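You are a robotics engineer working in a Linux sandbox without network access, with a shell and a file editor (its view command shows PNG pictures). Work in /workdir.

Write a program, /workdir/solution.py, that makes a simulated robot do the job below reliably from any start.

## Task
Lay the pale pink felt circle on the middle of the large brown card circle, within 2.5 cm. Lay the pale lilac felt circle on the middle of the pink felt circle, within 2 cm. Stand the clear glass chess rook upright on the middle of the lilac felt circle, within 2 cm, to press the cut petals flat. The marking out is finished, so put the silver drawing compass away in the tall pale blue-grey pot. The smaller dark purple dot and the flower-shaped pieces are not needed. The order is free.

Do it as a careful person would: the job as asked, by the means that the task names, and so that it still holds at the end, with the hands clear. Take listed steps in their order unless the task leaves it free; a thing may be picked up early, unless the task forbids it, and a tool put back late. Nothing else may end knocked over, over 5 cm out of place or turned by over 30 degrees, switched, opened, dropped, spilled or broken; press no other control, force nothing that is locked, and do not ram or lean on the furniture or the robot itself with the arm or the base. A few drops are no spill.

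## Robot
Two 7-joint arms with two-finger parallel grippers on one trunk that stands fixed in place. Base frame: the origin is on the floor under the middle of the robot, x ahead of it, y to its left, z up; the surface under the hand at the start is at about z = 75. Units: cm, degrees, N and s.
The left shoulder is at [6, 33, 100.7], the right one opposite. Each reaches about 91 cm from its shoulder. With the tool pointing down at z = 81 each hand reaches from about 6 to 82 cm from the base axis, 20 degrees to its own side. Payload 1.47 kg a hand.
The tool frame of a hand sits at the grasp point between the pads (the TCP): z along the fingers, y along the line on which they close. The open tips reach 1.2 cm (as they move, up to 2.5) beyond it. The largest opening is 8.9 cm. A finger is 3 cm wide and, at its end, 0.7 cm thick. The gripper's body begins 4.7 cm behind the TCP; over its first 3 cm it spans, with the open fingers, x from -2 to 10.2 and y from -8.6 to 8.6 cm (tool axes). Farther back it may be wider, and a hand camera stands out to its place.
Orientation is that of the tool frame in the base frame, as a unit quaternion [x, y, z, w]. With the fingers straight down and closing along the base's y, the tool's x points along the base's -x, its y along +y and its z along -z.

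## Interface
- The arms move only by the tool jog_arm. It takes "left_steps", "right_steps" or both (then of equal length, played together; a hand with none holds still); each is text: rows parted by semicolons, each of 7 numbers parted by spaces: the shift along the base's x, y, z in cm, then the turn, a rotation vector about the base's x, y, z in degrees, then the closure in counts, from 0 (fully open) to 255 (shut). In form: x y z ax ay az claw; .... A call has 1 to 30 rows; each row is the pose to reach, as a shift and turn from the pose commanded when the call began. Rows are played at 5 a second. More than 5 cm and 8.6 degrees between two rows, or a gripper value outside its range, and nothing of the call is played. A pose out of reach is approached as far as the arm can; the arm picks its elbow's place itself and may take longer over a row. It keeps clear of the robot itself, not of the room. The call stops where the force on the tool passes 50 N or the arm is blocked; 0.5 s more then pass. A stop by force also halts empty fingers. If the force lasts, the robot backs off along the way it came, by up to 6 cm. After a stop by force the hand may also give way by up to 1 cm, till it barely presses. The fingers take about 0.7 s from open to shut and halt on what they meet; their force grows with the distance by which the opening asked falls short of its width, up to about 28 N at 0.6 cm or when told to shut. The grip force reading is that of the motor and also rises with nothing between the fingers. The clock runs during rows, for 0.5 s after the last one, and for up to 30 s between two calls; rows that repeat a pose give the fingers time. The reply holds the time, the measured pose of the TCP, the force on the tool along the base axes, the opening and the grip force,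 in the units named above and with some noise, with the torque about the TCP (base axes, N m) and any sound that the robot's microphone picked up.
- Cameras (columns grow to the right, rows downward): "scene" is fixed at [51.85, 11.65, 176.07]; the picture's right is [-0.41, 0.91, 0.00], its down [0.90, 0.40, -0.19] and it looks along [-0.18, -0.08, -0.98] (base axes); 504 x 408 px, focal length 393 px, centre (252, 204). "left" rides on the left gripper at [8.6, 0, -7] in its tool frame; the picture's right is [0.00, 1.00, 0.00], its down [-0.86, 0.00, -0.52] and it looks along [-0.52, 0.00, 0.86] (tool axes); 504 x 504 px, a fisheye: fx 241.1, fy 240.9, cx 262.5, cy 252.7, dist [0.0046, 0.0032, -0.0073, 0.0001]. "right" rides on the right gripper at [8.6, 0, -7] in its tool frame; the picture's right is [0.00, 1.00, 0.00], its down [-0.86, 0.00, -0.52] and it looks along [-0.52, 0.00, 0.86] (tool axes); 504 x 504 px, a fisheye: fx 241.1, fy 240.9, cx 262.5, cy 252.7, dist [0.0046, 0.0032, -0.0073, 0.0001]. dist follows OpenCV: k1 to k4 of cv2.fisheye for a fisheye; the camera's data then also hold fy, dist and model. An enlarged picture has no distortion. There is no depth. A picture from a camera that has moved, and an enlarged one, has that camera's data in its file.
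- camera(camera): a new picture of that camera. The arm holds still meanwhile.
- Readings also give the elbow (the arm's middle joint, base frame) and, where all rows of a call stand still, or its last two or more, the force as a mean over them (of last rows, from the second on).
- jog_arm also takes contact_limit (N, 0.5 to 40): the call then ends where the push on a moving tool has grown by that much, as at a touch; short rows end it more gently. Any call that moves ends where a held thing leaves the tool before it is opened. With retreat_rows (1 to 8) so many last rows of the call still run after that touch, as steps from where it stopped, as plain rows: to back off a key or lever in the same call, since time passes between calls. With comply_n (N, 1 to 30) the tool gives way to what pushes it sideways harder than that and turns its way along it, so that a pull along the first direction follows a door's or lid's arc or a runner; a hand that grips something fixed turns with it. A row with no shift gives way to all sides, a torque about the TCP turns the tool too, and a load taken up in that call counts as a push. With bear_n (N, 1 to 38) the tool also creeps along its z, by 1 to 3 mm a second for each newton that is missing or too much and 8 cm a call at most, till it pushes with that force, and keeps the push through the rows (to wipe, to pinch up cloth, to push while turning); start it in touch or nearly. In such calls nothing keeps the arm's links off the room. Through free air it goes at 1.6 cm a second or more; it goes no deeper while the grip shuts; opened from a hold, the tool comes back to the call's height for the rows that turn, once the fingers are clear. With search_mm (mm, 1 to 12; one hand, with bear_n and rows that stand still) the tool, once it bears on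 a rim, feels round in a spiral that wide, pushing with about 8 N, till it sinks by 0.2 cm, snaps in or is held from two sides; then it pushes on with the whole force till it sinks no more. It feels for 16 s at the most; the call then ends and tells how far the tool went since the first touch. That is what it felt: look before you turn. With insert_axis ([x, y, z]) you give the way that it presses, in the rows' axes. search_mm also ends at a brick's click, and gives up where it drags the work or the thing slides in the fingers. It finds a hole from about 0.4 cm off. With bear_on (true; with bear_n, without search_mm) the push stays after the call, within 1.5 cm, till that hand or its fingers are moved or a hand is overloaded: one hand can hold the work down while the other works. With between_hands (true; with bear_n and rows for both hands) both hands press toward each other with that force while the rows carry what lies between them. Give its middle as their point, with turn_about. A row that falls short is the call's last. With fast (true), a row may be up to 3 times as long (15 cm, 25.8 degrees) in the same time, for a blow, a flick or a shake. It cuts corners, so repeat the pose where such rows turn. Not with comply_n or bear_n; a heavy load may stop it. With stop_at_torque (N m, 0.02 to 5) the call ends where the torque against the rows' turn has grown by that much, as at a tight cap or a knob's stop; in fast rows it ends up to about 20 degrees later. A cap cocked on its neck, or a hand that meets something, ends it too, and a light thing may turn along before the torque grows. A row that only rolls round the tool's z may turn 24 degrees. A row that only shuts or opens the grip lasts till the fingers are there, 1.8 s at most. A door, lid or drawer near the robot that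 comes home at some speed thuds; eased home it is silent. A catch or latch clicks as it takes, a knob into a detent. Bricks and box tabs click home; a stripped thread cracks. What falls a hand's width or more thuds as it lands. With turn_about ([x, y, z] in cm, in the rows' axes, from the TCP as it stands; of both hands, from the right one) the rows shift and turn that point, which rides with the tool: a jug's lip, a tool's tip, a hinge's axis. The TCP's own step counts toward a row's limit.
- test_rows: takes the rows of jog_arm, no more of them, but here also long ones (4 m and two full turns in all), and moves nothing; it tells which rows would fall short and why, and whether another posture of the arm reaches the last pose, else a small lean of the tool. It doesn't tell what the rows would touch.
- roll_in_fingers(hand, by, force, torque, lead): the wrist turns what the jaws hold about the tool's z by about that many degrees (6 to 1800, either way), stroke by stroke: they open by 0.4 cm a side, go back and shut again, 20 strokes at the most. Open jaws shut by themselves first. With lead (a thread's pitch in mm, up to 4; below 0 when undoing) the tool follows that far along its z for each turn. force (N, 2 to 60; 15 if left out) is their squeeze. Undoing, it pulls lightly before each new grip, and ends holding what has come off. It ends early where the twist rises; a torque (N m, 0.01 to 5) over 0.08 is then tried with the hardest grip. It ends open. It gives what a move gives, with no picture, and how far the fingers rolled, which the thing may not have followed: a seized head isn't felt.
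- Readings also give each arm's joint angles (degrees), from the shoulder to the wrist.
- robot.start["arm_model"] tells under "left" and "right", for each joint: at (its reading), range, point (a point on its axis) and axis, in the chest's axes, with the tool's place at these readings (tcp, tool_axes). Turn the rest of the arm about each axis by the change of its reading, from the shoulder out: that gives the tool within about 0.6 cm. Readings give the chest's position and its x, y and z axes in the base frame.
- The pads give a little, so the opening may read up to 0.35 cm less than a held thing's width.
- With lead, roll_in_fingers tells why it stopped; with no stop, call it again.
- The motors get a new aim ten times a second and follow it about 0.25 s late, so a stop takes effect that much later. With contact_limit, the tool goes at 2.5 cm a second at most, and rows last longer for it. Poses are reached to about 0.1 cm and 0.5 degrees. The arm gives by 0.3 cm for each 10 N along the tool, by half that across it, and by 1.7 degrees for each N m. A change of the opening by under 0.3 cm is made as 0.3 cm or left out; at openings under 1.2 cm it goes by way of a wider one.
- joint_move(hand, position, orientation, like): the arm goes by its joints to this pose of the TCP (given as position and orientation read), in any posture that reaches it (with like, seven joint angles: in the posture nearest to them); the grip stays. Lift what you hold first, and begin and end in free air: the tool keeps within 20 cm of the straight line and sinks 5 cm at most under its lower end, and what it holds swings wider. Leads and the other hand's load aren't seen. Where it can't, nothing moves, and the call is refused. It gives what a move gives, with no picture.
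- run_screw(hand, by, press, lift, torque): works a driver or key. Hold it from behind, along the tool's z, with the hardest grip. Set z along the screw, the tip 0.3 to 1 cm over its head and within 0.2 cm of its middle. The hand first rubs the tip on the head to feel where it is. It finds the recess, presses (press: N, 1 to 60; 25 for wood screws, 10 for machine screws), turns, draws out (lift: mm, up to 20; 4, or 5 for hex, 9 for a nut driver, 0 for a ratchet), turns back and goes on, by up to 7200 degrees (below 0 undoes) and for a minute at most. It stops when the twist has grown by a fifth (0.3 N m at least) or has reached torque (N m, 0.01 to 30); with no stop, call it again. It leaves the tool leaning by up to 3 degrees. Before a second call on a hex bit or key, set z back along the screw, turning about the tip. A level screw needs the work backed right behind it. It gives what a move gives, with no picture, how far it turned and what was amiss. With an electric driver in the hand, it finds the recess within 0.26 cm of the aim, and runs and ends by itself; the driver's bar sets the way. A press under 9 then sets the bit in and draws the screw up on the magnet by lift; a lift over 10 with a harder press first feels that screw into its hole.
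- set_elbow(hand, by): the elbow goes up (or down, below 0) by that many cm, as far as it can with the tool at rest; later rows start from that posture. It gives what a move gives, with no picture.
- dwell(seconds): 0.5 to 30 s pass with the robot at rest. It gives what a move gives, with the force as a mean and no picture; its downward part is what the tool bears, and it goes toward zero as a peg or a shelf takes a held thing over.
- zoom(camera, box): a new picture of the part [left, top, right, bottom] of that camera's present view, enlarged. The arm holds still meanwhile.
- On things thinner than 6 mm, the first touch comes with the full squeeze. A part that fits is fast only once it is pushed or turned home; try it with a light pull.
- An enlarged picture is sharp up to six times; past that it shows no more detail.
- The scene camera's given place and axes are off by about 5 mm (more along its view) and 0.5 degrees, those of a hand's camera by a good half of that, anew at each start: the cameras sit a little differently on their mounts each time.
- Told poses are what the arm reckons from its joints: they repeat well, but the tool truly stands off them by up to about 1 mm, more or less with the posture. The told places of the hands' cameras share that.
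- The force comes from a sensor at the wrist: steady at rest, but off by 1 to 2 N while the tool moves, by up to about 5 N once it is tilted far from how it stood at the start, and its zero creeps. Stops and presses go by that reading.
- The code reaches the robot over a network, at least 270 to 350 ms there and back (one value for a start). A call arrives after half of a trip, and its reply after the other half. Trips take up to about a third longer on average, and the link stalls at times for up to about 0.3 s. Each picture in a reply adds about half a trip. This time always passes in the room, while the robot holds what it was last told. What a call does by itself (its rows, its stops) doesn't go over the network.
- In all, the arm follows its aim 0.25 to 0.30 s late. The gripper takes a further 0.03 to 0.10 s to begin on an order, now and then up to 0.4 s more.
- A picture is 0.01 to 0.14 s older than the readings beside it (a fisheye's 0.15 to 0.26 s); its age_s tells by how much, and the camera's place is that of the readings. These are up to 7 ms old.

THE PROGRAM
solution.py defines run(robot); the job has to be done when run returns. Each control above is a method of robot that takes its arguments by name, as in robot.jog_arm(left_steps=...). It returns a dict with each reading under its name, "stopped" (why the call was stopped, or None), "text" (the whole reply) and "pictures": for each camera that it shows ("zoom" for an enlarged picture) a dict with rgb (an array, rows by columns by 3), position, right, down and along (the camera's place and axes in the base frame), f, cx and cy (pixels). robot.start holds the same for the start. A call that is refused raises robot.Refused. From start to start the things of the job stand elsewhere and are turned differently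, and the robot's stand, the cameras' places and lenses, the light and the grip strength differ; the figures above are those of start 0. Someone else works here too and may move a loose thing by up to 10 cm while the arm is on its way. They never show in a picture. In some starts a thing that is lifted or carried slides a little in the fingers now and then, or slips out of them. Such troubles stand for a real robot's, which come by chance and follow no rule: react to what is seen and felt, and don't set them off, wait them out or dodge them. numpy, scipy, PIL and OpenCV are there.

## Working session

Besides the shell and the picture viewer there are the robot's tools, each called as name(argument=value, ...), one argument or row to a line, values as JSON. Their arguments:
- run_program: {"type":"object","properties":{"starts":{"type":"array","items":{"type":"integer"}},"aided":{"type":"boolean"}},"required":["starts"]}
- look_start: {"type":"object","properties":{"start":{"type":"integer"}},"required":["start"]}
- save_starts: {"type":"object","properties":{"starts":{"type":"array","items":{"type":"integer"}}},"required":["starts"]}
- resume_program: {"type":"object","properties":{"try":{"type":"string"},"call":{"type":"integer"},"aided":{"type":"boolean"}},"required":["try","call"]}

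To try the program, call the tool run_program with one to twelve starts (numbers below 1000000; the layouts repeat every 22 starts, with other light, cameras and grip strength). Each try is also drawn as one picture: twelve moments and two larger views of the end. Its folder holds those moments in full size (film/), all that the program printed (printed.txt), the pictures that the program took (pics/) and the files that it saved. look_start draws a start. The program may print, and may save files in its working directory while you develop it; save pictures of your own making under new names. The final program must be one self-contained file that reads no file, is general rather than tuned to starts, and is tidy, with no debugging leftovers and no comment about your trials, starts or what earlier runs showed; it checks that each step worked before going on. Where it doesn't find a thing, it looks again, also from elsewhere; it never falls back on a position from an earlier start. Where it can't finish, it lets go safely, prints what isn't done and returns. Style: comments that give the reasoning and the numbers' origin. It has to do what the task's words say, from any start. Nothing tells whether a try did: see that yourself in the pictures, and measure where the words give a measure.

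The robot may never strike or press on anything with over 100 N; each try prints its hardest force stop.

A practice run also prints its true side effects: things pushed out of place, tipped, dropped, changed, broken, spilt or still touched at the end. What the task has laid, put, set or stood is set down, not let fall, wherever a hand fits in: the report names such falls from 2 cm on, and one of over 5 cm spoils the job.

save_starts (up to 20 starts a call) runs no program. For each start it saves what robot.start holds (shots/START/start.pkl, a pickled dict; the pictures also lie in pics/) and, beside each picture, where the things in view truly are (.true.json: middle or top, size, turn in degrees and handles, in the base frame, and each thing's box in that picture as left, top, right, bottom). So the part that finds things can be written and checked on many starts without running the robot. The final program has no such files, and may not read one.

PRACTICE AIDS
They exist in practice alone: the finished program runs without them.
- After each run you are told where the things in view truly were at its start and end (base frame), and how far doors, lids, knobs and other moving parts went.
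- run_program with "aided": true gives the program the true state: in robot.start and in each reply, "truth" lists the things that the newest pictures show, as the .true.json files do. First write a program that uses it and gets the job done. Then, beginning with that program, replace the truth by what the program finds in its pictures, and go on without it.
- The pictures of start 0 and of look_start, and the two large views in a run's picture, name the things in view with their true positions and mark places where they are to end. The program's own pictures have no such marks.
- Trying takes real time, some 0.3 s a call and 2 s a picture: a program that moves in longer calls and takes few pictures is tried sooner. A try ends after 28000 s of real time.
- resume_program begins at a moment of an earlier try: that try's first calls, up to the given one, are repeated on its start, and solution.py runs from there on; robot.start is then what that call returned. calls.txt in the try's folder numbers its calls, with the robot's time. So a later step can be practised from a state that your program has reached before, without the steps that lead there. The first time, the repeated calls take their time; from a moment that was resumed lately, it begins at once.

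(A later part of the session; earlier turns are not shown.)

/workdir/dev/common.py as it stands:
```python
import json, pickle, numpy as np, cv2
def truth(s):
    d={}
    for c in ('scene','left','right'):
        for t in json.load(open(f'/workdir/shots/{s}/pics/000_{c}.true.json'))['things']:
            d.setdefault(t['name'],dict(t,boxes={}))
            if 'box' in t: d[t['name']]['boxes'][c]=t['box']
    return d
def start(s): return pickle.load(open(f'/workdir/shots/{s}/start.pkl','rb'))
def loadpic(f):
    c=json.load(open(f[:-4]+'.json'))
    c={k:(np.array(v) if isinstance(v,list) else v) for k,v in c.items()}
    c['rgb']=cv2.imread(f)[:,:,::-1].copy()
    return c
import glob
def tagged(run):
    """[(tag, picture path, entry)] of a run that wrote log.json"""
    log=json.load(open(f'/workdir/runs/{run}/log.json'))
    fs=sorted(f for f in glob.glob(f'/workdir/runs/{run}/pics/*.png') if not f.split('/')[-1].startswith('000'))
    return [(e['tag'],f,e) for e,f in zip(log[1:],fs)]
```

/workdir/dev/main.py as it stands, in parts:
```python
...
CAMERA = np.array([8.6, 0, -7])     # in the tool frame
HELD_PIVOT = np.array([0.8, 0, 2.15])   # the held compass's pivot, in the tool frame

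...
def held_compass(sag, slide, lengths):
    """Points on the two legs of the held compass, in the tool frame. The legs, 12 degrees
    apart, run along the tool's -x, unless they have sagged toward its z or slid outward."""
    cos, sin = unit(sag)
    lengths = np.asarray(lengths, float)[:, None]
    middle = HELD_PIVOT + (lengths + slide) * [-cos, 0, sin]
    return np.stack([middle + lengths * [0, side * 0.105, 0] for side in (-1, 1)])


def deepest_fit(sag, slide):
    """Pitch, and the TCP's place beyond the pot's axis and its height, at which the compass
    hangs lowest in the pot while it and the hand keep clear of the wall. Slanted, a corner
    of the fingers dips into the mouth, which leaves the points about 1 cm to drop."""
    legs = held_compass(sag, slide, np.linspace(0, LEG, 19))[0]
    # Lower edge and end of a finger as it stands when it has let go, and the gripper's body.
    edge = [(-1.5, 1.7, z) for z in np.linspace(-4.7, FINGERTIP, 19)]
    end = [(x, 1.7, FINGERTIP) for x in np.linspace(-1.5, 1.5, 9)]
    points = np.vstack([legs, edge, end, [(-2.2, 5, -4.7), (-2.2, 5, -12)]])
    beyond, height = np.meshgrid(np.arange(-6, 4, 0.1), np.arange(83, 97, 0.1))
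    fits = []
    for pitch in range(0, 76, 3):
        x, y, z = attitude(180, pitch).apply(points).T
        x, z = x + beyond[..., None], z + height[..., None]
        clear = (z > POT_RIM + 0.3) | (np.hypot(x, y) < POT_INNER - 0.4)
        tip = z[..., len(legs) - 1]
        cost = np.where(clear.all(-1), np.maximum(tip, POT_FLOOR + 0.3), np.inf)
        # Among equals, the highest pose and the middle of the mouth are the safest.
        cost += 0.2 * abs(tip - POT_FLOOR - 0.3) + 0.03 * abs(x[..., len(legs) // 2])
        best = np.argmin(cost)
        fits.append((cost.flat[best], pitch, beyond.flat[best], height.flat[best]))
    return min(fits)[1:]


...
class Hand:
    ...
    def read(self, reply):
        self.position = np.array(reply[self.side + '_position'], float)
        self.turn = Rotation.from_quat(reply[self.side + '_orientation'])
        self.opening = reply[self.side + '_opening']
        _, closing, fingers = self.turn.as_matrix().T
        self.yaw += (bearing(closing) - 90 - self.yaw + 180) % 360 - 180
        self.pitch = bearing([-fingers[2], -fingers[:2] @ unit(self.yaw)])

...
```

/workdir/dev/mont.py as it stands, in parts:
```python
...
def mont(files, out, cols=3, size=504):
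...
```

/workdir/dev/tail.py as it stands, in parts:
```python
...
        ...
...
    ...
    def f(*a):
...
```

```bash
        """First guesses from the scene camera, good to 1.5 cm. It does not show the glass."""
        self.left.park()
        self.right.park()
        picture = with_wood(self.robot.camera(camera='scene')['pictures']['scene'])
        for name in ('card', 'pink', 'lilac', 'pot', 'compass'):
            place = SIGHT[name][0](picture, MIDDLE, 28 if name == 'pot' else 23)
            if place is not None:
                self.places[name] = place

    def viewpoints(self, hand, name):
        """Where the thing was last seen, then a grid over the table from there outward.
        The grid keeps to the middle strip, since tall things stand at both ends, and
        is shifted from search to search, to give other views."""
        last = self.places.get(name)
        if last is not None and apart(last, hand.shoulder) < 76:
            yield last[:2]
        self.searches += 1
        shift = 5 * (self.searches % 3 - 1)
        grid = np.array(list(itertools.product(np.arange(32, 80, 15) + shift, range(-20, 26, 15))))
        yield from sorted((spot for spot in grid if 28 < apart(spot, hand.shoulder) < 76),
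                          key=lambda spot: apart(spot, MIDDLE if last is None else last))

    def sightings(self, hand, name):
        """Yields places of the thing for as long as the caller turns them down."""
        (self.right if hand is self.left else self.left).park()
        for spot in self.viewpoints(hand, name):
            for _ in range(2):      # a thing that has just been moved is still close by
                hand.look_down(spot)
                place = hand.see(name, spot, 11)
                if place is None:
                    break
                self.places[name] = place
                yield place
        raise Trouble(f'the {name} is nowhere to be seen')

    def find(self, hand, name):
        """Place of a thing; the camera ends straight over it."""
        for place in self.sightings(hand, name):
            if apart(hand.position + hand.turn.apply(CAMERA), place) > 1:
                hand.look_down(place)
                place = hand.see(name, place, 3)
            if place is not None:
                self.places[name] = place
                return place

    def approach(self, hand, name, grip, opening):
        """Brings the open fingers close over a thing, and sees that it is still there.
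        grip(place) gives the TCP's x and y, the yaw and the pitch for it."""
        for place in self.sightings(hand, name):
            hand.fingers(opening, 1)
            spot, yaw, pitch = grip(place)
            hand.travel(spot, HOVER, yaw, pitch)
            place = hand.see(name, place, 3)
            if place is None:
                continue
            spot, yaw, pitch = grip(place)
            hand.move([*spot, CLOSE], yaw, pitch, step=2)
            again = hand.see(name, place, 3)
            if again is not None and apart(again, place) < 0.8:
                self.places[name] = place
                self.homes.setdefault(name, place[:2])
                return place

    def calibrate(self, hand):
        """The camera sits about 3 mm off its given place. That error turns with the hand,
        so it is half the difference between two views of one disc from opposite sides."""
        place = self.find(hand, 'pink')
        views = []
        for side in (-90, 90):
            hand.travel(place, HOVER, hand.outward(place) + side)
            views.append(hand.see('pink', place, 3))
        if views[0] is None or views[1] is None or apart(*views) > 2.5:
            raise Trouble('the pink circle has moved between two views')
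        hand.camera_error += hand.turn.inv().apply([*(views[0] - views[1]) / 2, 0])

    # Holding things

    def check_hold(self):
        """Shut on nothing, the fingers read 0; on the felt 0.25, the compass 1.2, the rook 2."""
        hand, name = self.load
        least, most = {'compass': (0.8, 1.7), 'rook': (1.6, 2.5)}.get(name, (0.14, 0.8))
        if not least < hand.opening < most:
            raise Trouble(f'the fingers stand {hand.opening:.2f} cm apart: no proper hold on the {name}')

    def carry(self, goal, yaw=None, pitch=None, step=2.0):
        hand, name = self.load
        try:
            hand.move(goal, yaw, pitch, step)
        finally:
            self.places[name] = hand.position[:2]       # where to look, should it have fallen
        self.check_hold()

    def let_go(self):
        """After trouble: lays down whatever is still held where it came from, and backs off."""
        load, self.load = self.load, None
        if load and load[0].opening > 0.14:
            hand, name = load
            if hand.pitch > 40:                         # out of the pot first
                hand.lift(SURVEY)
            if apart(hand.position, self.homes[name]) > 1.5:
                hand.lift(hand.position[2] + 2)
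                hand.move([*self.homes[name], max(hand.position[2], CLOSE)],
                          hand.allowed(hand.yaw, self.homes[name]), hand.pitch * (name == 'rook'), step=2)
            hand.feel_down(80.6 if name == 'rook' else TABLE + FINGERTIP)
            hand.fingers(hand.opening + 2.5)
            self.places[name] = self.homes[name]
        for hand in (self.left, self.right):
            hand.lift(HOVER)

    # The compass

    def compass_step(self):
        """What is still to do about the compass, or None."""
        pot = self.find(self.left, 'pot')
        picture = self.left.picture(np.array([*pot, POT_RIM]), 5)
        return None if pot_is_filled(picture, pot) else self.stow_compass

    def take_compass(self):
        """Takes it just under the pivot, with the head toward the camera. The fingers
        press the legs together, so that they go into the pot."""
        hand = self.left

        def grip(place):
            spot = place[:2] - HELD_PIVOT[0] * unit(place[2])
            return spot, hand.allowed(place[2] + 180, spot), 0

        # The open legs are 2.6 cm wide at the fingers' far edge; this leaves 1.1 cm a side.
        self.approach(hand, 'compass', grip, 4.8)
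        if hand.feel_down(TABLE + FINGERTIP) > TABLE + FINGERTIP + 1.2:
            raise Trouble('the fingers have met something over the compass')
        # The fingers grow 0.15 cm longer as they shut, and are not to scrape.
        hand.move(hand.position + [0, 0, 0.2])
        hand.fingers(0, 10)
        self.load = hand, 'compass'
        self.check_hold()
        self.carry(hand.position + [0, 0, 3], step=1)
        self.carry([*hand.position[:2], HOVER - 2])

    def watch_pot(self, pot, aim):
        """Turns the right camera on the space over the pot, from 40 cm to the side."""
        hand = self.right
        camera = np.array([*(pot - 40 * unit(aim + 75)), 104])
        yaw = hand.allowed(aim + 75, camera)
        hand.move(camera - attitude(yaw, -40).apply(CAMERA), yaw, -40)

    def stow_compass(self):
        hand = self.left
        self.take_compass()

        # The pot is placed anew from close by, with the camera nearly over it.
        pot = self.places['pot']
        yaw = hand.outward(pot)
        ahead = -unit(yaw)
        self.carry([*(pot - 10 * ahead), HOVER + 2], yaw, step=3)
        pot = hand.see('pot', pot, 3)
        if pot is None:
            raise Trouble('the pot is no longer where it was')

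        # The compass may have turned in the fingers. The other camera tells how it hangs,
        # from a picture without it and one with it.
        self.carry([*(pot - 18 * ahead), HOVER + 2])
        self.watch_pot(pot, yaw - 180)
        view = np.array([*(pot + ahead), POT_RIM + 5.5]), 9
        before = self.right.picture(*view)
        self.carry([*pot, POT_RIM + 12], pitch=65)
        change = see_change(before, self.right.picture(*view))
        if change([[*(pot + POT_OUTER * unit(angle)), POT_RIM] for angle in range(0, 360, 5)]) > 0.5:
            raise Trouble('the pot has been moved')
        hang = see_held_compass(change, hand.position, hand.turn)
        if hang is None:
            raise Trouble('the compass does not hang from the fingers as it should')

        # The points start over the middle of the mouth, where they have the most room.
        pitch, beyond, height = deepest_fit(*hang)
        points = attitude(yaw, pitch).apply(held_compass(*hang, [LEG]).mean((0, 1)))
        self.carry([*pot, POT_RIM + 1.5] - points, yaw, pitch, step=1)
        goal = np.array([*(pot + beyond * ahead), height])
        if hand.move(goal, step=0.4, touch=2) and hand.position[2] > height + 1.5:
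            raise Trouble('the compass has touched something on its way into the pot')
        self.check_hold()
        hand.fingers(2.0, 3)
        self.load = None
        hand.move(hand.position + [0, 0, 3] - hand.turn.apply([0, 0, 6]), step=1)
        self.right.park()
        hand.move([*(pot - CAMERA[0] * ahead), SURVEY + 2], pitch=0)

    # The stack

    def stack_step(self):
        """What is still to do about the stack, or None."""
        hand = self.right
        card = self.find(hand, 'card')
        seen = {'card': card}
        for name in LAYERS[1:3]:
            seen[name] = hand.see(name, card, 4)
        covered = seen['lilac'] is not None and 'pink' in self.places
        if seen['pink'] is None and covered and apart(self.places['pink'], seen['lilac']) < 4:
            seen['pink'] = self.places['pink']
        seen['rook'] = hand.see('rook', card, 5) if 'rook' in self.homes else None
        self.places.update({name: place for name, place in seen.items() if place is not None})

        for level, (below, name) in enumerate(zip(LAYERS, LAYERS[1:]), 1):
            if seen[name] is not None and apart(seen[name], seen[below]) < LIMITS[name]:
                continue
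            for above in LAYERS[:level:-1]:
                if seen[above] is not None and apart(seen[above], card) < 6:
                    return lambda: self.shift(above, None)
            return lambda: self.shift(name, below)
        return None

    def shift(self, name, below):
        """Puts a layer on the one below it or, without that, back where it came from."""
        if name == 'rook':
            self.take_rook()
            self.set_rook(self.bring_over(below))
        else:
            width = self.take_felt(name)
            self.lay_felt(self.bring_over(below), width)

    def bring_over(self, below):
        """Carries the load until the camera is over its target, and places that anew."""
        hand, name = self.load
        if below is None:
            return self.homes[name]
        target = self.places[below]
        self.carry([*(target - hand.turn.apply(CAMERA)[:2].clip(-9, 9)), hand.position[2]], step=2.5)
        target = hand.see(below, target, 3)
        if target is None:
            raise Trouble(f'the {below} circle is no longer where it was')
        self.places[below] = target
        return target

    def take_felt(self, name):
        """Pinches up a fold in the middle of the circle, and tells from what opening.
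        A narrow fold leaves little crease; after a miss it takes more, and bears harder."""
        hand = self.right
        width, force = 2.8 + 0.4 * min(self.pinches, 3), 3 + min(self.pinches, 3)
        # One yaw for both circles lays their creases into each other.
        yaw = hand.outward(self.places['card'])
        self.approach(hand, name, lambda place: (place, yaw, 0), width)
        if hand.feel_down(TABLE + FINGERTIP) > TABLE + FINGERTIP + 1.8:
            raise Trouble(f'the fingers have met something over the {name} circle')
        hand.fingers(width, 1, bear_n=force)
        hand.fingers(0, bear_n=force)
        self.load = hand, name
        self.pinches += 1
        self.check_hold()
        self.carry(hand.position + [0, 0, 3.5], step=1)
        self.pinches = 0
        return width

    def lay_felt(self, target, width):
        """Spreads the fold again as it was gathered, and pats its crease flat."""
        hand, name = self.load
        self.carry([*target, hand.position[2]])
        hand.feel_down(TABLE + FINGERTIP + 0.2)
        self.check_hold()
        hand.fingers(0, 1, bear_n=3)
        hand.fingers(width, bear_n=3)       # wider, the fingers would drag the card
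        self.load = None
        hand.move(hand.position + [0, 0, 3], step=1)
        hand.fingers(0.2, 2)
        hand.feel_down(TABLE + FINGERTIP + 0.2)
        hand.fingers(0.2, 4, bear_n=5)
        hand.lift(CLOSE)
        hand.fingers(6, 1)

    def take_rook(self):
        """Takes the crown between the pads, which then reach 1 cm under it."""
        hand = self.right

        def grip(place):
            # Upright, the hand reaches 68 cm from the shoulder, and 0.4 cm more for each
            # degree that it leans. The pads lie flat on the crown at any such lean.
            pitch = float(np.clip((apart(place, hand.shoulder) - 68) / 0.4, 0, 35))
            yaw = hand.outward(place)
            if 'pot' in self.places and apart(place, self.places['pot']) < 15 and not pitch:
                yaw = hand.allowed(bearing(self.places['pot'] - place), place)   # camera averted
            return place - attitude(yaw, pitch).apply([0, 0, 1])[:2], yaw, pitch

        self.approach(hand, 'rook', grip, 6)
        if hand.move([*hand.position[:2], ROOK_TOP + 0.6], step=0.5, touch=3):
            raise Trouble('the fingers have met something beside the rook')
        hand.fingers(0, 8)
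        self.load = hand, 'rook'
        self.check_hold()
        self.carry(hand.position + [0, 0, 2], step=0.7)

    def set_rook(self, target):
        hand, _ = self.load
        spot = target - hand.turn.apply([0, 0, 1])[:2]
        # Higher for the last stretch: the crease stands up 1 cm, and the rook may hang low.
        self.carry([*hand.position[:2], CLOSE])
        self.carry([*spot, CLOSE])
        hand.feel_down(ROOK_TOP + 0.7)
        self.check_hold()
        hand.fingers(0, 3, bear_n=4)
        hand.fingers(5.5)
        self.load = None
        hand.lift(HOVER)

    # The whole

    def attempt(self, action):
        """Runs an action, and tells whether it went through."""
        try:
            action()
            return True
        except (Trouble, self.robot.Refused) as trouble:
            print('Trouble:', trouble)
        try:
            self.let_go()
        except (Trouble, self.robot.Refused) as trouble:
            print('Trouble in backing off:', trouble)
        return False

    def see_through(self, next_step, rounds):
        """Looks and acts by turns, and tells whether a look has found nothing left to do."""
        for rounds_left in range(rounds, -1, -1):
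            due = []
            if not self.attempt(lambda: due.append(next_step())):
                continue
            if due[0] is None:
                return True
            if rounds_left:
                self.attempt(due[0])
        return False


def run(robot):
    job = Job(robot)
    job.attempt(job.overview)
    for hand in (job.right, job.left):
        any(job.attempt(lambda: job.calibrate(hand)) for _ in range(2))
    stowed = job.see_through(job.compass_step, 6)
    stacked = job.see_through(job.stack_step, 14)
    job.attempt(job.left.park)
    job.attempt(job.right.park)
    if not stowed:
        print('Not done: the compass is not in the pot.')
    if not stacked:
        print('Not done: the felt circles and the rook do not all lie on the middle of the card.')
    if stowed and stacked:
        print('Done: the stack is built, and the compass is in the pot.')
E
cat > dev/tail.py <<'E'


# ---- development logging
import json as _json, builtins as _b, time as _time
_out = open('out.txt', 'w'); _LOG = []; _T = {}; _now = [0]
_N = {'card': 'large card circle', 'pink': 'pink felt circle', 'lilac': 'lilac felt circle', 'pot': 'pencil pot', 'compass': 'drawing compass', 'rook': 'glass chess rook'}
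def log(*a): _b.print('%5.0f' % _now[0], *a, file=_out, flush=True)
def print(*a): log('PRINT', *a); _b.print(*[str(x)[:110] for x in a])
class _Proxy:
    def __init__(s, r): s.r = r; s.start = r.start; s.Refused = r.Refused; s.n = 0
    def __getattr__(s, k):
        def f(**kw):
            r = getattr(s.r, k)(**kw); s.n += 1; _now[0] = r.get('t', 0)
            if k in ('camera', 'zoom'):
                tr = {t['name']: t for t in r.get('truth') or [] if t['name'] in _N.values() or t['name'] == 'compass leg'}
                _T.update(tr)
                _LOG.append({'tag': k, 'n': s.n, 'truth': tr, 'r': {a: v for a, v in r.items() if a.startswith(('left', 'right'))}})
                _json.dump(_LOG, open('log.json', 'w'))
            else:
                h = 'left' if 'left_steps' in kw else 'right'
                note = [l[:150] for l in r['text'].split('\n') if 'out of reach' in l or 'sound' in l.lower() or 'heard' in l.lower()]
                log('   #%d' % s.n, h[0], np.round(r[h + '_position'], 1), 'o', r[h + '_opening'], 'F', r[h + '_wrist_force'], 'J', r[h + '_joint angles'][4:], 'ez', r[h + '_elbow'][2], {a: v for a, v in kw.items() if 'steps' not in a} or '', (r['stopped'] or '')[:160], note or '')
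            return r
        return f
def _truth(name):
    t = _T.get(_N[name])
    if not t: return None
    c = np.array(t['centre'][:2])
    return c + 3.5 * unit(t['yaw']) if name == 'compass' else c
_see = Hand.see
def see(s, name, near, reach):
    p = _see(s, name, near, reach); t = _truth(name)
    _LOG[-1]['tag'] = 'see_' + name; _LOG[-1]['near'] = [float(v) for v in near[:2]]; _LOG[-1]['reach'] = reach; _LOG[-1]['err'] = s.camera_error.tolist()
    log('SEE', name, 'pic', _LOG[-1]['n'], None if p is None else np.round(p, 2), 'score %.2f' % LAST[0], 'err', None if p is None or t is None else np.round(p[:2] - t, 2), 'true', None if t is None else t.round(1))
    return p
Hand.see = see
def _wrap(name):
    g = globals()[name]
    def f(*a):
        r = g(*a); c = _T.get('drawing compass', {})
        if _LOG: _LOG[-1]['tag'] = name
        log('FN', name, r, LAST[0], {k: c.get(k) for k in ('centre', 'tilt', 'foot_top_z')}); return r
    globals()[name] = f
for _n in ('pot_is_filled', 'see_held_compass', 'deepest_fit'): _wrap(_n)
_run = run
def run(robot):
    _run(_Proxy(robot))
    log('END', {k: [_T[v].get(a) for a in ('centre', 'tilt', 'top_z', 'lies_open') if a in _T[v]] for k, v in _N.items() if v in _T})
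E
cat > dev/build.py <<'E'
import sys
s=open('/workdir/dev/main.py').read()
if sys.argv[1]=='dev':
    s+=open('/workdir/dev/tail.py').read()
    for extra in sys.argv[2:]: s+=open(extra).read()
else:
    s=''.join(l for l in s.splitlines(True) if '#DEV' not in l)
open('/workdir/solution.py','w').write(s)
E
python3 - <<'E'
import sys,time; sys.path.insert(0,'/workdir/dev')
import main as M, numpy as np
for sag,slide in ((0,0),(0,.5),(0,-.5),(-8,0),(8,0),(14,0),(25,0),(45,0),(80,0),(0,2)):
    t=time.time(); p,b,h=M.deepest_fit(sag,slide)
    A=M.attitude(180,p); tip=A.apply(M.held_compass(sag,slide,[8.9])[0,0])+[b,0,h]; corner=A.apply([-1.5,0,2.6])+[b,0,h]
    print(sag,slide,p,round(b,2),round(h,2),'tip',tip.round(2),'corner',corner.round(2),round(time.time()-t,2))
from common import *
for run in ['010_start3','010_start8','010_start20']+[f'011_start{s}' for s in (1,7,9,14,17)]:
    for t,f,e in tagged(run):
        if t in('pot','pot_after'):
            pic=M.with_wood(loadpic(f)); p=M.see_pot(pic,e['truth']['pencil pot']['centre'],3); s=M.LAST[0]
            print(run,t,round(s,2),M.pot_is_filled(pic,p),round(M.LAST[0],3),end=' | ')
    print()
E
```

```text
0 0 69 -0.6 85.7 tip [-1.5   0.93 77.37] corner [ 1.29 -0.   83.37] 0.34
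0 0.5 69 -0.6 85.7 tip [-1.67  0.93 76.9 ] corner [ 1.29 -0.   83.37] 0.38
0 -0.5 69 -0.6 85.7 tip [-1.32  0.93 77.83] corner [ 1.29 -0.   83.37] 0.38
-8 0 75 -0.6 85.8 tip [-1.79  0.93 77.82] corner [ 1.52 -0.   83.68] 0.38
8 0 60 -0.6 85.6 tip [-1.67  0.93 76.97] corner [ 0.9 -0.  83. ] 0.4
14 0 60 -0.8 85.6 tip [-0.99  0.93 76.66] corner [ 0.7 -0.  83. ] 0.39
25 0 48 -0.8 85.6 tip [-1.27  0.93 76.24] corner [ 0.13 -0.   82.75] 0.38
45 0 33 -1.0 85.9 tip [-1.01  0.93 75.83] corner [-0.84 -0.   82.9 ] 0.34
80 0 0 -0.0 86.8 tip [-0.75  0.93 75.89] corner [-1.5  0.  84.2] 0.34
0 2 75 -0.6 86.2 tip [-1.14  0.93 75.89] corner [ 1.52 -0.   84.08] 0.33
010_start3 pot 0.76 False 0.0 | 010_start3 pot_after 0.69 False 0.0 | 
010_start8 pot 0.81 False 0.0 | 010_start8 pot_after 0.72 True 0.053 | 
010_start20 pot 0.78 False 0.0 | 010_start20 pot_after 0.68 True 0.095 | 
011_start1 pot 0.81 False 0.0 | 011_start1 pot_after 0.75 True 0.094 | 
011_start7 pot 0.76 False 0.0 | 011_start7 pot_after 0.71 True 0.172 | 
011_start9 pot 0.8 False 0.0 | 011_start9 pot_after 0.77 True 0.128 | 
011_start14 pot 0.77 False 0.0 | 011_start14 pot_after 0.73 True 0.134 | 
011_start17 pot 0.83 False 0.0 | 011_start17 pot_after 0.75 True 0.182 | 
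```

```bash
cd /workdir; sed -i 's/HELD_PIVOT = np.array(\[0.8, 0, 2.15\])/HELD_PIVOT = np.array([0.5, 0, 2.15])/; s/side \* 0.105/side * 0.12/; s/(z > POT_RIM + 0.3)/(z > POT_RIM + 0.2)/' dev/main.py; python3 dev/build.py dev; python3 -c "import ast;ast.parse(open('solution.py').read())"
```

```text
(no output)
```

run_program(
  starts=[2,14],
  aided=true,
)

```text
start 2: the program ran to its end; ended at 335 s after 187 calls; force stops 0; side effects: none; picture: runs/012_start2/film.png
truly, at the start (base frame, cm): pink felt circle middle [30.0, -7.5, 75.1], its own corners [[27.9, -5.4, 75.1], [27.9, -9.6, 75.1], [32.1, -9.6, 75.1], [32.1, -5.4, 75.1]], 100% lying open; large card circle middle [49.0, -6.0, 75.0], its own corners [[43.3, -0.3, 75.0], [43.3, -11.7, 75.0], [54.7, -11.7, 75.0], [54.7, -0.3, 75.0]], 100% lying open; lilac felt circle middle [30.0, -14.5, 75.1], its own corners [[27.9, -12.4, 75.1], [27.9, -16.6, 75.1], [32.1, -16.6, 75.1], [32.1, -12.4, 75.1]], 100% lying open; glass chess rook middle [31.0, 10.5, 77.8], turned -45.0 degrees; drawing compass middle [22.0, 0.5, 75.4], turned 72.0 degrees; pencil pot middle [59.0, 26.0, 79.7], turned -90.0 degrees; cutting mat middle [39.6, 30.6, 75.1], turned -90.0 degrees; medium card circle middle [45.5, 24.3, 75.3], its own corners [[43.3, 26.5, 75.3], [43.3, 22.2, 75.3], [47.7, 22.2, 75.3], [47.7, 26.5, 75.3]], 100% lying open; small white felt dot middle [36.5, -8.5, 75.1], its own corners [[35.1, -7.1, 75.1], [35.1, -9.9, 75.1], [37.9, -9.9, 75.1], [37.9, -7.1, 75.1]], 100% lying open; short pencil middle [44.5, 34.5, 75.7], turned -78.0 degrees; light felt leaf middle [36.5, -17.1, 75.1], its own corners [[35.2, -14.5, 75.1], [35.8, -18.4, 75.1], [37.8, -19.5, 75.1], [37.2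, -15.6, 75.1]], 100% lying open; lilac felt sheet middle [31.4, 36.4, 75.4], its own corners [[21.8, 47.4, 75.3], [19.7, 25.8, 75.1], [40.6, 23.3, 75.4], [39.8, 49.8, 75.4]], 100% lying open; small card circle middle [49.6, 18.9, 75.3], its own corners [[48.2, 20.3, 75.3], [48.2, 17.5, 75.3], [50.9, 17.5, 75.3], [51.0, 20.3, 75.3]], 100% lying open; dark felt leaf middle [41.2, -21.6, 75.1], its own corners [[38.5, -20.2, 75.1], [39.6, -22.3, 75.1], [43.5, -22.8, 75.1], [42.4, -20.7, 75.1]], 100% lying open; glue gun switch middle [30.0, -38.0, 87.6], slid to 0.0 (shut 0.0, open 1.2); wooden stuffing stick middle [53.5, 15.3, 75.9], turned -108.0 degrees
truly, at the end (base frame, cm): pink felt circle middle [48.6, -6.4, 75.3], its own corners [[46.5, -4.3, 75.5], [46.5, -8.5, 75.3], [50.8, -8.5, 75.5], [50.7, -4.3, 75.2]], 100% lying open; large card circle middle [48.7, -6.3, 75.0], its own corners [[43.0, -0.5, 75.0], [43.0, -12.0, 75.0], [54.4, -12.0, 75.0], [54.5, -0.6, 75.0]], 100% lying open; lilac felt circle middle [48.8, -6.4, 75.5], its own corners [[46.7, -4.3, 75.7], [46.7, -8.5, 75.5], [50.9, -8.4, 75.8], [50.9, -4.3, 75.3]], 100% lying open; glass chess rook middle [49.0, -6.3, 77.9], turned -43.0 degrees; drawing compass middle [60.8, 26.6, 80.6], turned -56.0 degrees; pencil pot middle [59.0, 26.0, 79.7], turned -90.0 degrees; glue gun switch middle [30.0, -38.0, 87.6], slid to 0.0 (shut 0.0, open 1.2); glue stick middle [30.0, -44.6, 85.7], slid to 0.0 (shut 0.0, open 6.8); glue gun trigger middle [30.0, -36.2, 82.1], slid to -0.0 (shut 0.0, open 1.2); cordless glue gun middle [30.0, -35.9, 81.1], turned -90.0 degrees; work light switch middle [30.6, -66.4, 98.4], turned to 14.0 degrees (shut -14.0, open 14.0); lilac felt sheet middle [31.4, 36.4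, 75.4], its own corners [[21.8, 47.4, 75.3], [19.7, 25.8, 75.1], [40.6, 23.3, 75.4], [39.8, 49.8, 75.4]], 100% lying open; pink felt sheet middle [32.2, 47.8, 75.4], its own corners [[20.8, 56.0, 75.1], [19.6, 42.8, 75.1], [39.0, 35.4, 75.5], [42.0, 62.1, 75.2]], 100% lying open; cutting mat middle [39.6, 30.6, 75.1], turned -90.0 degrees; short pencil middle [44.5, 34.5, 75.7], turned -78.0 degrees; chalk pencil middle [43.0, -48.0, 75.4], turned -76.0 degrees
truly, parts that move: glue gun switch slides from 0 (shut) to 12 (open) mm: 0 at the start, 0 to 0 on the way, 0 at the end; compass leg turns from 8 (shut) to 90 (open) degrees: 48.1 at the start, 17.6 to 48.1 on the way, 17.6 at the end; glue stick slides from 0 (shut) to 68 (open) mm: 0 at the start, 0 to 0 on the way, 0 at the end; glue gun trigger slides from 0 (shut) to 12 (open) mm: -0 at the start, -0 to -0 on the way, -0 at the end; needle bar slides from 0 (shut) to 28 (open) mm: 0 at the start, 0 to 0 on the way, 0 at the end; presser foot slides from 0 (shut) to 9 (open) mm: 0 at the start, 0 to 0 on the way, 0 at the end; work light switch turns from -14 (shut) to 14 (open) degrees: 14 at the start, 14 to 14 on the way, 14 at the end
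Done: the stack is built, and the compass is in the pot.

start 14: the program ran to its end; ended at 319 s after 175 calls; force stops 0; side effects: none; picture: runs/012_start14/film.png
truly, at the start (base frame, cm): pink felt circle middle [50.0, -7.5, 75.1], its own corners [[47.9, -5.4, 75.1], [47.9, -9.6, 75.1], [52.1, -9.6, 75.1], [52.1, -5.4, 75.1]], 100% lying open; large card circle middle [69.0, -6.0, 75.0], its own corners [[63.3, -0.3, 75.0], [63.3, -11.7, 75.0], [74.7, -11.7, 75.0], [74.7, -0.3, 75.0]], 100% lying open; lilac felt circle middle [50.0, -14.5, 75.1], its own corners [[47.9, -12.4, 75.1], [47.9, -16.6, 75.1], [52.1, -16.6, 75.1], [52.1, -12.4, 75.1]], 100% lying open; glass chess rook middle [61.2, 9.2, 77.8], turned 160.0 degrees; drawing compass middle [55.1, 0.0, 75.4], turned 26.0 degrees; pencil pot middle [73.7, 28.6, 79.9], turned 175.0 degrees; glue gun switch middle [50.0, -38.0, 87.6], slid to 0.0 (shut 0.0, open 1.2); small purple felt dot middle [42.0, -21.0, 75.1], its own corners [[40.6, -19.6, 75.1], [40.6, -22.4, 75.1], [43.4, -22.4, 75.1], [43.4, -19.6, 75.1]], 100% lying open; coral felt flower middle [48.8, -21.8, 75.1], its own corners [[47.1, -19.5, 75.1], [46.0, -22.7, 75.1], [51.6, -22.7, 75.1], [50.5, -19.5, 75.1]], 100% lying open; small white felt dot middle [56.5, -8.5, 75.1], its own corners [[55.1, -7.1, 75.1], [55.1, -9.9, 75.1], [57.9, -9.9, 75.1], [57.9, -7.1, 75.1]], 100% lying open; pink felt flower middle [43.0, -27.0, 75.1], its own corners [[41.3, -24.7, 75.1], [40.2, -27.9, 75.1], [45.8, -27.9, 75.1], [44.7, -24.7, 75.1]], 100% lying open; compass leg middle [57.6, -2.7, 75.4], turned to 48.1 degrees (shut 8.0, open 90.0); glue gun trigger middle [50.0, -36.2, 82.1], slid to -0.0 (shut 0.0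, open 1.2); light felt leaf middle [56.5, -17.1, 75.1], its own corners [[55.2, -14.6, 75.1], [55.8, -18.4, 75.1], [57.8, -19.5, 75.1], [57.2, -15.6, 75.1]], 100% lying open
truly, at the end (base frame, cm): pink felt circle middle [68.6, -6.3, 75.3], its own corners [[66.5, -4.1, 75.4], [66.4, -8.3, 75.2], [70.6, -8.4, 75.6], [70.8, -4.3, 75.2]], 100% lying open; large card circle middle [68.8, -6.1, 75.0], its own corners [[63.1, -0.4, 75.0], [63.1, -11.8, 75.0], [74.6, -11.8, 75.0], [74.6, -0.3, 75.0]], 100% lying open; lilac felt circle middle [68.4, -6.2, 75.5], its own corners [[66.3, -4.1, 75.7], [66.3, -8.3, 75.4], [70.5, -8.1, 75.8], [70.5, -4.1, 75.7]], 100% lying open; glass chess rook middle [68.3, -6.1, 77.9], turned 162.0 degrees; drawing compass middle [75.3, 29.5, 80.9], turned -56.0 degrees; pencil pot middle [73.7, 28.6, 79.9], turned 175.0 degrees; glue gun switch middle [50.0, -38.0, 87.6], slid to 0.0 (shut 0.0, open 1.2); glue stick middle [50.0, -44.6, 85.7], slid to 0.0 (shut 0.0, open 6.8); glue gun trigger middle [50.0, -36.2, 82.1], slid to -0.0 (shut 0.0, open 1.2); cordless glue gun middle [50.0, -35.9, 81.1], turned -90.0 degrees; pink felt flower middle [43.0, -27.0, 75.1], its own corners [[41.3, -24.7, 75.1], [40.2, -27.9, 75.1], [45.8, -27.9, 75.1], [44.7, -24.7, 75.1]], 100% lying open; lilac felt sheet middle [51.4, 36.4, 75.4], its own corners [[41.8, 47.4, 75.3], [39.7, 25.8, 75.1], [60.6, 23.3, 75.4], [59.8, 49.8, 75.4]], 100% lying open; pink felt sheet middle [52.2, 47.8, 75.4], its own corners [[40.8, 56.0, 75.1], [39.6, 42.8, 75.1], [59.0, 35.4, 75.5], [62.0, 62.1, 75.2]], 100% lying open; small purple felt dot middle [42.0, -21.0, 75.1], its own corners [[40.6, -19.6, 75.1], [40.6, -22.4, 75.1], [43.4, -22.4, 75.1], [43.4, -19.6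, 75.1]], 100% lying open; coral felt flower middle [48.8, -21.8, 75.1], its own corners [[47.1, -19.5, 75.1], [46.0, -22.7, 75.1], [51.6, -22.7, 75.1], [50.5, -19.5, 75.1]], 100% lying open; cutting mat middle [59.6, 30.6, 75.1], turned -90.0 degrees
truly, parts that move: glue gun switch slides from 0 (shut) to 12 (open) mm: 0 at the start, 0 to 0 on the way, 0 at the end; compass leg turns from 8 (shut) to 90 (open) degrees: 48.1 at the start, 15.3 to 48.1 on the way, 15.3 at the end; glue gun trigger slides from 0 (shut) to 12 (open) mm: -0 at the start, -0 to -0 on the way, -0 at the end; glue stick slides from 0 (shut) to 68 (open) mm: 0 at the start, 0 to 0 on the way, 0 at the end; work light switch turns from -14 (shut) to 14 (open) degrees: 14 at the start, 14 to 14 on the way, 14 at the end
Done: the stack is built, and the compass is in the pot.
```

```bash
cd /workdir; for s in 2 14; do echo == $s; grep -v '    #' runs/012_start$s/out.txt | cut -c1-190; done
```

```text
== 2
    0 SEE pink pic 7 [30.03 -7.22] score 0.96 err [0.03 0.28] true [30.  -7.5]
    0 SEE pink pic 9 [30.2  -7.37] score 0.98 err [0.2  0.13] true [30.  -7.5]
    0 SEE pink pic 12 [29.9  -7.68] score 0.98 err [-0.1  -0.18] true [30.  -7.5]
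    0 SEE pink pic 16 [29.89 -7.32] score 0.91 err [-0.11  0.18] true [30.  -7.5]
    0 SEE pink pic 18 [29.78 -7.6 ] score 0.89 err [-0.22 -0.1 ] true [30.  -7.5]
    0 SEE pink pic 21 [29.94 -7.27] score 0.89 err [-0.06  0.23] true [30.  -7.5]
    0 SEE pot pic 23 [58.82 25.84] score 0.84 err [-0.18 -0.16] true [59. 26.]
    0 FN pot_is_filled False 0.0 {'centre': [22.0, 0.5, 75.4], 'tilt': 1, 'foot_top_z': [74.8, 75.9]}
    0 SEE compass pic 28 [ 22.85   3.9  103.  ] score 0.79 err [-0.23  0.07] true [23.1  3.8]
    0 SEE compass pic 32 [ 23.15   3.65 103.  ] score 0.74 err [ 0.07 -0.18] true [23.1  3.8]
    0 SEE compass pic 35 [ 23.1    3.75 103.  ] score 0.66 err [ 0.02 -0.08] true [23.1  3.8]
    0 SEE pot pic 43 [58.74 25.82] score 0.73 err [-0.26 -0.18] true [59. 26.]
    0 FN see_held_compass (np.float64(1.5), np.float64(-0.75)) (np.float32(0.8767297), np.float64(-0.29999999999999993)) {'centre': [59.6, 27.0, 92.6], 'tilt': 66, 'foot_top_z': [87.5, 97.8]
    0 FN deepest_fit (69, np.float64(-0.6000000000000192), np.float64(85.59999999999985)) (np.float32(0.8767297), np.float64(-0.29999999999999993)) {'centre': [59.6, 27.0, 92.6], 'tilt': 66,
    0 SEE pot pic 58 [58.85 25.85] score 0.78 err [-0.15 -0.15] true [59. 26.]
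    0 FN pot_is_filled True 0.17559594052395563 {'centre': [60.8, 26.6, 80.6], 'tilt': 69, 'foot_top_z': [75.4, 85.7]}
    0 SEE card pic 63 [49.17 -6.  ] score 0.88 err [0.17 0.  ] true [49. -6.]
    0 SEE pink pic 64 None score 0.00 err None true [30.  -7.5]
    0 SEE lilac pic 65 None score 0.00 err None true [ 30.  -14.5]
    0 SEE pink pic 67 [30.12 -7.33] score 0.96 err [0.12 0.17] true [30.  -7.5]
    0 SEE pink pic 70 [30.07 -7.48] score 0.97 err [0.07 0.02] true [30.  -7.5]
    0 SEE pink pic 72 [30.02 -7.59] score 0.99 err [ 0.02 -0.09] true [30.  -7.5]
    0 SEE card pic 79 [49.03 -6.1 ] score 0.68 err [ 0.03 -0.1 ] true [49. -6.]
    0 SEE card pic 94 [48.95 -6.19] score 0.87 err [0.05 0.01] true [48.9 -6.2]
    0 SEE pink pic 95 [48.95 -6.18] score 1.00 err [0.15 0.02] true [48.8 -6.2]
    0 SEE lilac pic 96 None score 0.00 err None true [ 30.  -14.5]
    0 SEE lilac pic 98 [ 30.15 -14.54] score 0.87 err [ 0.15 -0.04] true [ 30.  -14.5]
    0 SEE lilac pic 101 [ 30.09 -14.55] score 0.91 err [ 0.09 -0.05] true [ 30.  -14.5]
    0 SEE lilac pic 103 [ 30.03 -14.65] score 0.94 err [ 0.03 -0.15] true [ 30.  -14.5]
    0 SEE pink pic 110 [49.  -6.2] score 1.00 err [ 0.2 -0. ] true [48.8 -6.2]
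    0 SEE card pic 125 [48.85 -6.31] score 0.87 err [ 0.15 -0.01] true [48.7 -6.3]
    0 SEE pink pic 126 None score 0.09 err None true [48.6 -6.4]
    0 SEE lilac pic 127 [48.97 -6.31] score 0.91 err [0.17 0.09] true [48.8 -6.4]
    0 SEE rook pic 130 None score 0.67 err None true [31.  10.5]
    0 SEE rook pic 133 None score 0.74 err None true [31.  10.5]
    0 SEE rook pic 136 None score 0.85 err None true [31.  10.5]
    0 SEE rook pic 139 [64.19 -1.81] score 1.91 err [ 33.19 -12.31] true [31.  10.5]
    0 SEE rook pic 143 [67.69 -0.88] score 1.70 err [ 36.69 -11.38] true [31.  10.5]
    0 SEE rook pic 146 [68.78 -0.45] score 1.46 err [ 37.78 -10.95] true [31.  10.5]
    0 SEE rook pic 150 [64.22 -1.82] score 1.89 err [ 33.22 -12.32] true [31.  10.5]
    0 SEE rook pic 154 [65.75 -0.9 ] score 1.69 err [ 34.75 -11.4 ] true [31.  10.5]
    0 SEE rook pic 157 [68.53 -0.35] score 1.47 err [ 37.53 -10.85] true [31.  10.5]
    0 SEE rook pic 161 [31.15 10.57] score 1.34 err [0.15 0.07] true [31.  10.5]
    0 SEE rook pic 165 [31.11 10.42] score 1.86 err [ 0.11 -0.08] true [31.  10.5]
    0 SEE rook pic 168 [31.08 10.38] score 1.65 err [ 0.08 -0.12] true [31.  10.5]
    0 SEE lilac pic 173 [48.91 -6.29] score 0.97 err [0.11 0.11] true [48.8 -6.4]
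    0 SEE card pic 182 [48.89 -6.29] score 0.88 err [0.19 0.01] true [48.7 -6.3]
    0 SEE pink pic 183 None score 0.23 err None true [48.6 -6.4]
    0 SEE lilac pic 184 [48.97 -6.32] score 0.76 err [0.17 0.08] true [48.8 -6.4]
    0 SEE rook pic 186 [49.22 -6.3 ] score 2.37 err [0.22 0.  ] true [49.  -6.3]
  334 PRINT Done: the stack is built, and the compass is in the pot.
  334 END {'card': [[48.7, -6.3, 75.0], 75.0, 1.0], 'pink': [[48.6, -6.4, 75.3], 75.6, 1.0], 'lilac': [[48.8, -6.4, 75.5], 76.0, 1.0], 'pot': [[59.0, 26.0, 79.7], 3], 'compass': [[60.8, 26.6
== 14
    0 SEE pink pic 7 [50.21 -7.34] score 0.92 err [0.21 0.16] true [50.  -7.5]
    0 SEE pink pic 9 [50.23 -7.33] score 0.92 err [0.23 0.17] true [50.  -7.5]
    0 SEE pink pic 11 [50.37 -7.57] score 0.93 err [ 0.37 -0.07] true [50.  -7.5]
    0 SEE pink pic 14 [49.93 -7.24] score 0.92 err [-0.07  0.26] true [50.  -7.5]
    0 SEE pink pic 18 [50.27 -7.05] score 0.93 err [0.27 0.45] true [50.  -7.5]
    0 SEE pink pic 20 [50.31 -7.59] score 0.93 err [ 0.31 -0.09] true [50.  -7.5]
    0 SEE pink pic 23 [49.84 -7.08] score 0.91 err [-0.16  0.42] true [50.  -7.5]
    0 SEE pot pic 25 [73.37 28.54] score 0.89 err [-0.33 -0.06] true [73.7 28.6]
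    0 FN pot_is_filled False 0.0 {'centre': [55.1, 0.0, 75.4], 'tilt': 1, 'foot_top_z': [74.8, 75.9]}
    0 SEE compass pic 30 [58.25  1.55 56.5 ] score 0.80 err [0.   0.02] true [58.2  1.5]
    0 SEE compass pic 34 [58.25  1.3  56.5 ] score 0.74 err [ 0.   -0.23] true [58.2  1.5]
    0 SEE compass pic 37 [58.25  1.4  56.5 ] score 0.74 err [ 0.   -0.13] true [58.2  1.5]
    0 SEE pot pic 45 [73.38 28.52] score 0.79 err [-0.32 -0.08] true [73.7 28.6]
    0 FN see_held_compass (np.float64(0.0), np.float64(-0.75)) (np.float32(0.7352417), np.float64(0.15000000000000024)) {'centre': [74.4, 29.4, 93.0], 'tilt': 66, 'foot_top_z': [87.9, 98.1]}
    0 FN deepest_fit (69, np.float64(-0.6000000000000192), np.float64(85.59999999999985)) (np.float32(0.7352417), np.float64(0.15000000000000024)) {'centre': [74.4, 29.4, 93.0], 'tilt': 66, 
    0 SEE pot pic 60 [73.44 28.57] score 0.81 err [-0.26 -0.03] true [73.7 28.6]
    0 FN pot_is_filled True 0.15364644795846116 {'centre': [75.3, 29.5, 80.9], 'tilt': 72, 'foot_top_z': [75.6, 86.2]}
    0 SEE card pic 65 [69.09 -6.15] score 0.88 err [ 0.09 -0.15] true [69. -6.]
    0 SEE card pic 67 [69.07 -6.11] score 0.92 err [ 0.07 -0.11] true [69. -6.]
    0 SEE pink pic 68 None score 0.00 err None true [50.  -7.5]
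    0 SEE lilac pic 69 None score 0.00 err None true [ 50.  -14.5]
    0 SEE pink pic 71 [50.07 -7.41] score 0.93 err [0.07 0.09] true [50.  -7.5]
    0 SEE pink pic 74 [50.12 -7.45] score 0.92 err [0.12 0.05] true [50.  -7.5]
    0 SEE pink pic 76 [50.15 -7.45] score 0.91 err [0.15 0.05] true [50.  -7.5]
    0 SEE card pic 83 [68.93 -6.23] score 0.71 err [-0.07 -0.23] true [69. -6.]
    0 SEE card pic 98 [68.85 -6.2 ] score 0.88 err [-0.05 -0.1 ] true [68.9 -6.1]
    0 SEE pink pic 99 [68.7  -6.52] score 0.98 err [ 0.   -0.12] true [68.7 -6.4]
    0 SEE lilac pic 100 None score 0.00 err None true [ 50.  -14.5]
    0 SEE lilac pic 102 [ 50.02 -14.66] score 0.84 err [ 0.02 -0.16] true [ 50.  -14.5]
    0 SEE lilac pic 105 [ 50.12 -14.57] score 0.86 err [ 0.12 -0.07] true [ 50.  -14.5]
    0 SEE lilac pic 107 [ 50.16 -14.59] score 0.85 err [ 0.16 -0.09] true [ 50.  -14.5]
    0 SEE pink pic 114 [68.66 -6.56] score 0.96 err [-0.04 -0.16] true [68.7 -6.4]
    0 SEE card pic 129 [68.91 -6.19] score 0.88 err [ 0.11 -0.09] true [68.8 -6.1]
    0 SEE pink pic 130 None score 0.12 err None true [68.6 -6.3]
    0 SEE lilac pic 131 [68.48 -6.29] score 0.88 err [ 0.08 -0.09] true [68.4 -6.2]
    0 SEE rook pic 134 None score 0.78 err None true [61.2  9.2]
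    0 SEE rook pic 137 None score 0.60 err None true [61.2  9.2]
    0 SEE rook pic 140 None score 0.52 err None true [61.2  9.2]
    0 SEE rook pic 143 None score 0.70 err None true [61.2  9.2]
    0 SEE rook pic 146 None score 0.61 err None true [61.2  9.2]
    0 SEE rook pic 149 [61.26  8.98] score 1.64 err [ 0.06 -0.22] true [61.2  9.2]
    0 SEE rook pic 153 [61.34  9.11] score 1.92 err [ 0.14 -0.09] true [61.2  9.2]
    0 SEE rook pic 156 [61.21  9.01] score 1.89 err [ 0.01 -0.19] true [61.2  9.2]
    0 SEE lilac pic 161 [68.48 -6.37] score 0.90 err [ 0.08 -0.17] true [68.4 -6.2]
    0 SEE card pic 170 [68.91 -6.22] score 0.87 err [ 0.11 -0.12] true [68.8 -6.1]
    0 SEE pink pic 171 None score 0.24 err None true [68.6 -6.3]
    0 SEE lilac pic 172 [68.47 -6.29] score 0.76 err [ 0.07 -0.09] true [68.4 -6.2]
    0 SEE rook pic 174 [68.31 -6.31] score 2.39 err [ 0.01 -0.21] true [68.3 -6.1]
  319 PRINT Done: the stack is built, and the compass is in the pot.
  319 END {'card': [[68.8, -6.1, 75.0], 75.0, 1.0], 'pink': [[68.6, -6.3, 75.3], 75.7, 1.0], 'lilac': [[68.4, -6.2, 75.5], 76.0, 1.0], 'pot': [[73.7, 28.6, 79.9], 1], 'compass': [[75.3, 29.5
```

```bash
cd /workdir; cat > dev/moves.py <<'E'
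import sys,re
for l in open(sys.argv[1]):
    m=re.match(r'\s*(\d+)\s+#(\d+) (\w) \[(.*?)\] o (\S+) F \[(.*?)\] J \[(.*?)\] ez (\S+)(.*)',l)
    if m and int(sys.argv[2])<=int(m[2])<=int(sys.argv[3]):
        print(m[1],'#'+m[2],m[3],' '.join(m[4].split()),'o',m[5],'J',' '.join('%.0f'%float(x) for x in m[7].split(',')),'e%.0f'%float(m[8]),m[9].strip().replace("{'contact_limit': ",'{').replace('the force on the tool changed by as much as','')[:70])
E
python3 dev/moves.py runs/012_start2/out.txt 1 75
```

```text
5 #1 l 33.2 37.3 108.2 o 8.87 J -13 90 -14 e126 
7 #2 l 32. 40.1 108. o 8.87 J -11 89 14 e125 
12 #3 r 33.1 -34.2 108.3 o 8.87 J -2 88 -22 e126 
14 #4 r 32. -40.1 108. o 8.87 J -2 88 2 e126 
18 #6 r 24.3 -12.7 98. o 8.87 J 15 74 -15 e125 
23 #8 r 30.1 -7.2 91. o 8.87 J 26 58 69 e128 
28 #10 r 30. -7.2 91. o 8.87 J 9 54 -82 e130 
30 #11 r 30. -7.2 91. o 8.87 J 8 53 -97 e130 
31 #13 r 30.1 -7.2 94. o 8.87 J 8 59 -97 e130 
36 #14 r 31.9 -40. 108. o 8.87 J 5 88 -7 e126 
40 #15 l 25.7 0.2 98.1 o 8.87 J 4 65 -4 e130 
45 #17 l 29.9 -7.4 91. o 8.87 J -2 54 -89 e130 
51 #19 l 29.9 -7.4 91. o 8.87 J -1 54 76 e130 
52 #20 l 29.9 -7.3 90.9 o 8.87 J -1 54 91 e130 
56 #22 l 50.7 27.7 98.1 o 8.87 J -2 65 1 e130 
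60 #26 l 18.8 12. 97.9 o 8.87 J 1 74 -0 e124 
63 #29 l 18.9 12. 98. o 4.79 J 0 74 -0 e124 
68 #30 l 23. 3.4 91. o 4.79 J 18 56 136 e129 
72 #33 l 23.2 3.2 84. o 4.79 J 17 41 138 e130 
76 #36 l 23.2 3.2 78.8 o 4.79 J 5 28 147 e130 {4}
80 #37 l 23.3 3.2 77.3 o 4.79 J -2 24 152 e130 {2} stopped in row 12 (left hand):  was asked; the commanded pose now 
81 #38 l 23.2 3.2 77.6 o 4.79 J -0 25 151 e130 
89 #39 l 23.2 3.2 77.6 o 1.22 J -0 25 151 e130 
90 #40 l 23.2 3.2 80.6 o 1.22 J 11 32 143 e130 
92 #41 l 23.2 3.2 89. o 1.22 J 19 52 136 e129 
96 #42 l 49. 27.2 93. o 1.22 J -1 56 1 e130 
98 #44 l 40.8 28.2 93. o 1.22 J -1 57 1 e130 
102 #45 r 47.6 -0.9 104.2 o 8.87 J 62 48 103 e129 
106 #48 l 58.8 25.8 96.4 o 1.22 J -0 -45 -0 e129 
113 #51 l 59.3 25.8 93.7 o 1.22 J 1 -57 -1 e127 
118 #52 l 58.1 25.9 85.6 o 1.22 J 0 -72 -2 e122 {2}
121 #53 l 58.2 25.9 85.6 o 1.97 J 0 -72 -2 e122 
123 #54 l 52.6 26.6 90.8 o 1.97 J 1 -70 -1 e127 
127 #55 r 31.9 -40. 108. o 8.87 J 5 88 -7 e126 
130 #56 l 50.2 27. 100.1 o 1.97 J -0 68 0 e130 
131 #57 l 50.4 27. 98. o 1.97 J -0 65 0 e130 
135 #61 l 32. 40. 107.9 o 1.97 J -6 88 8 e126 
138 #62 r 42. -9.9 98. o 8.87 J 8 65 -7 e130 
142 #66 r 24. -13.5 98. o 8.87 J 22 77 -22 e123 
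145 #68 r 24. -13.5 98.1 o 2.75 J 22 78 -22 e123 
146 #69 r 30.1 -7.3 91. o 2.75 J 24 57 -5 e128 
148 #71 r 30.1 -7.4 84. o 2.75 J 22 41 -2 e130 
152 #73 r 30.1 -7.5 78.8 o 2.75 J 6 27 10 e130 {4}
155 #74 r 30.1 -7.5 77.7 o 2.75 J -3 25 17 e130 {2} stopped in row 9 (right hand):  was asked; the commanded pose now 
156 #75 r 30.2 -7.4 77.7 o 2.75 J -4 25 17 e130 {'bear_n': 3}
```

```bash
cd /workdir; ls runs/012_start2/pics | head -30 | tr '\n' ' '; cat >> dev/common.py <<'E'
def logged(run):
    """[(entry, picture path)] of a run made with dev/tail.py"""
    log=json.load(open(f'/workdir/runs/{run}/log.json'))
    fs=sorted(f for f in glob.glob(f'/workdir/runs/{run}/pics/*.png') if not f.split('/')[-1].startswith('000'))
    assert len(fs)==len(log),(len(fs),len(log))
    return list(zip(log,fs))
E
python3 - <<'E'
import sys; sys.path.insert(0,'/workdir/dev')
from common import *; from mont import mont
d={e['n']:f for e,f in logged('012_start2')}; d2={e['n']:f for e,f in logged('012_start14')}
mont([d[k] for k in (139,143,161,168,47,50)]+[d2[52],d2[149]],'/workdir/view/m.png',4,420)
E
```

```text
000_left.json 000_left.png 000_right.json 000_right.png 000_scene.json 000_scene.png 007_scene.json 007_scene.png 009_right.json 009_right.png 012_right.json 012_right.png 016_right.json 016_right.png 021_left.json 021_left.png 024_left.json 024_left.png 028_left.json 028_left.png 030_left.json 030_left.png 032_left.json 032_left.png 033_zoom.json 033_zoom.png 035_left.json 035_left.png 036_zoom.json 036_zoom.png 
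```

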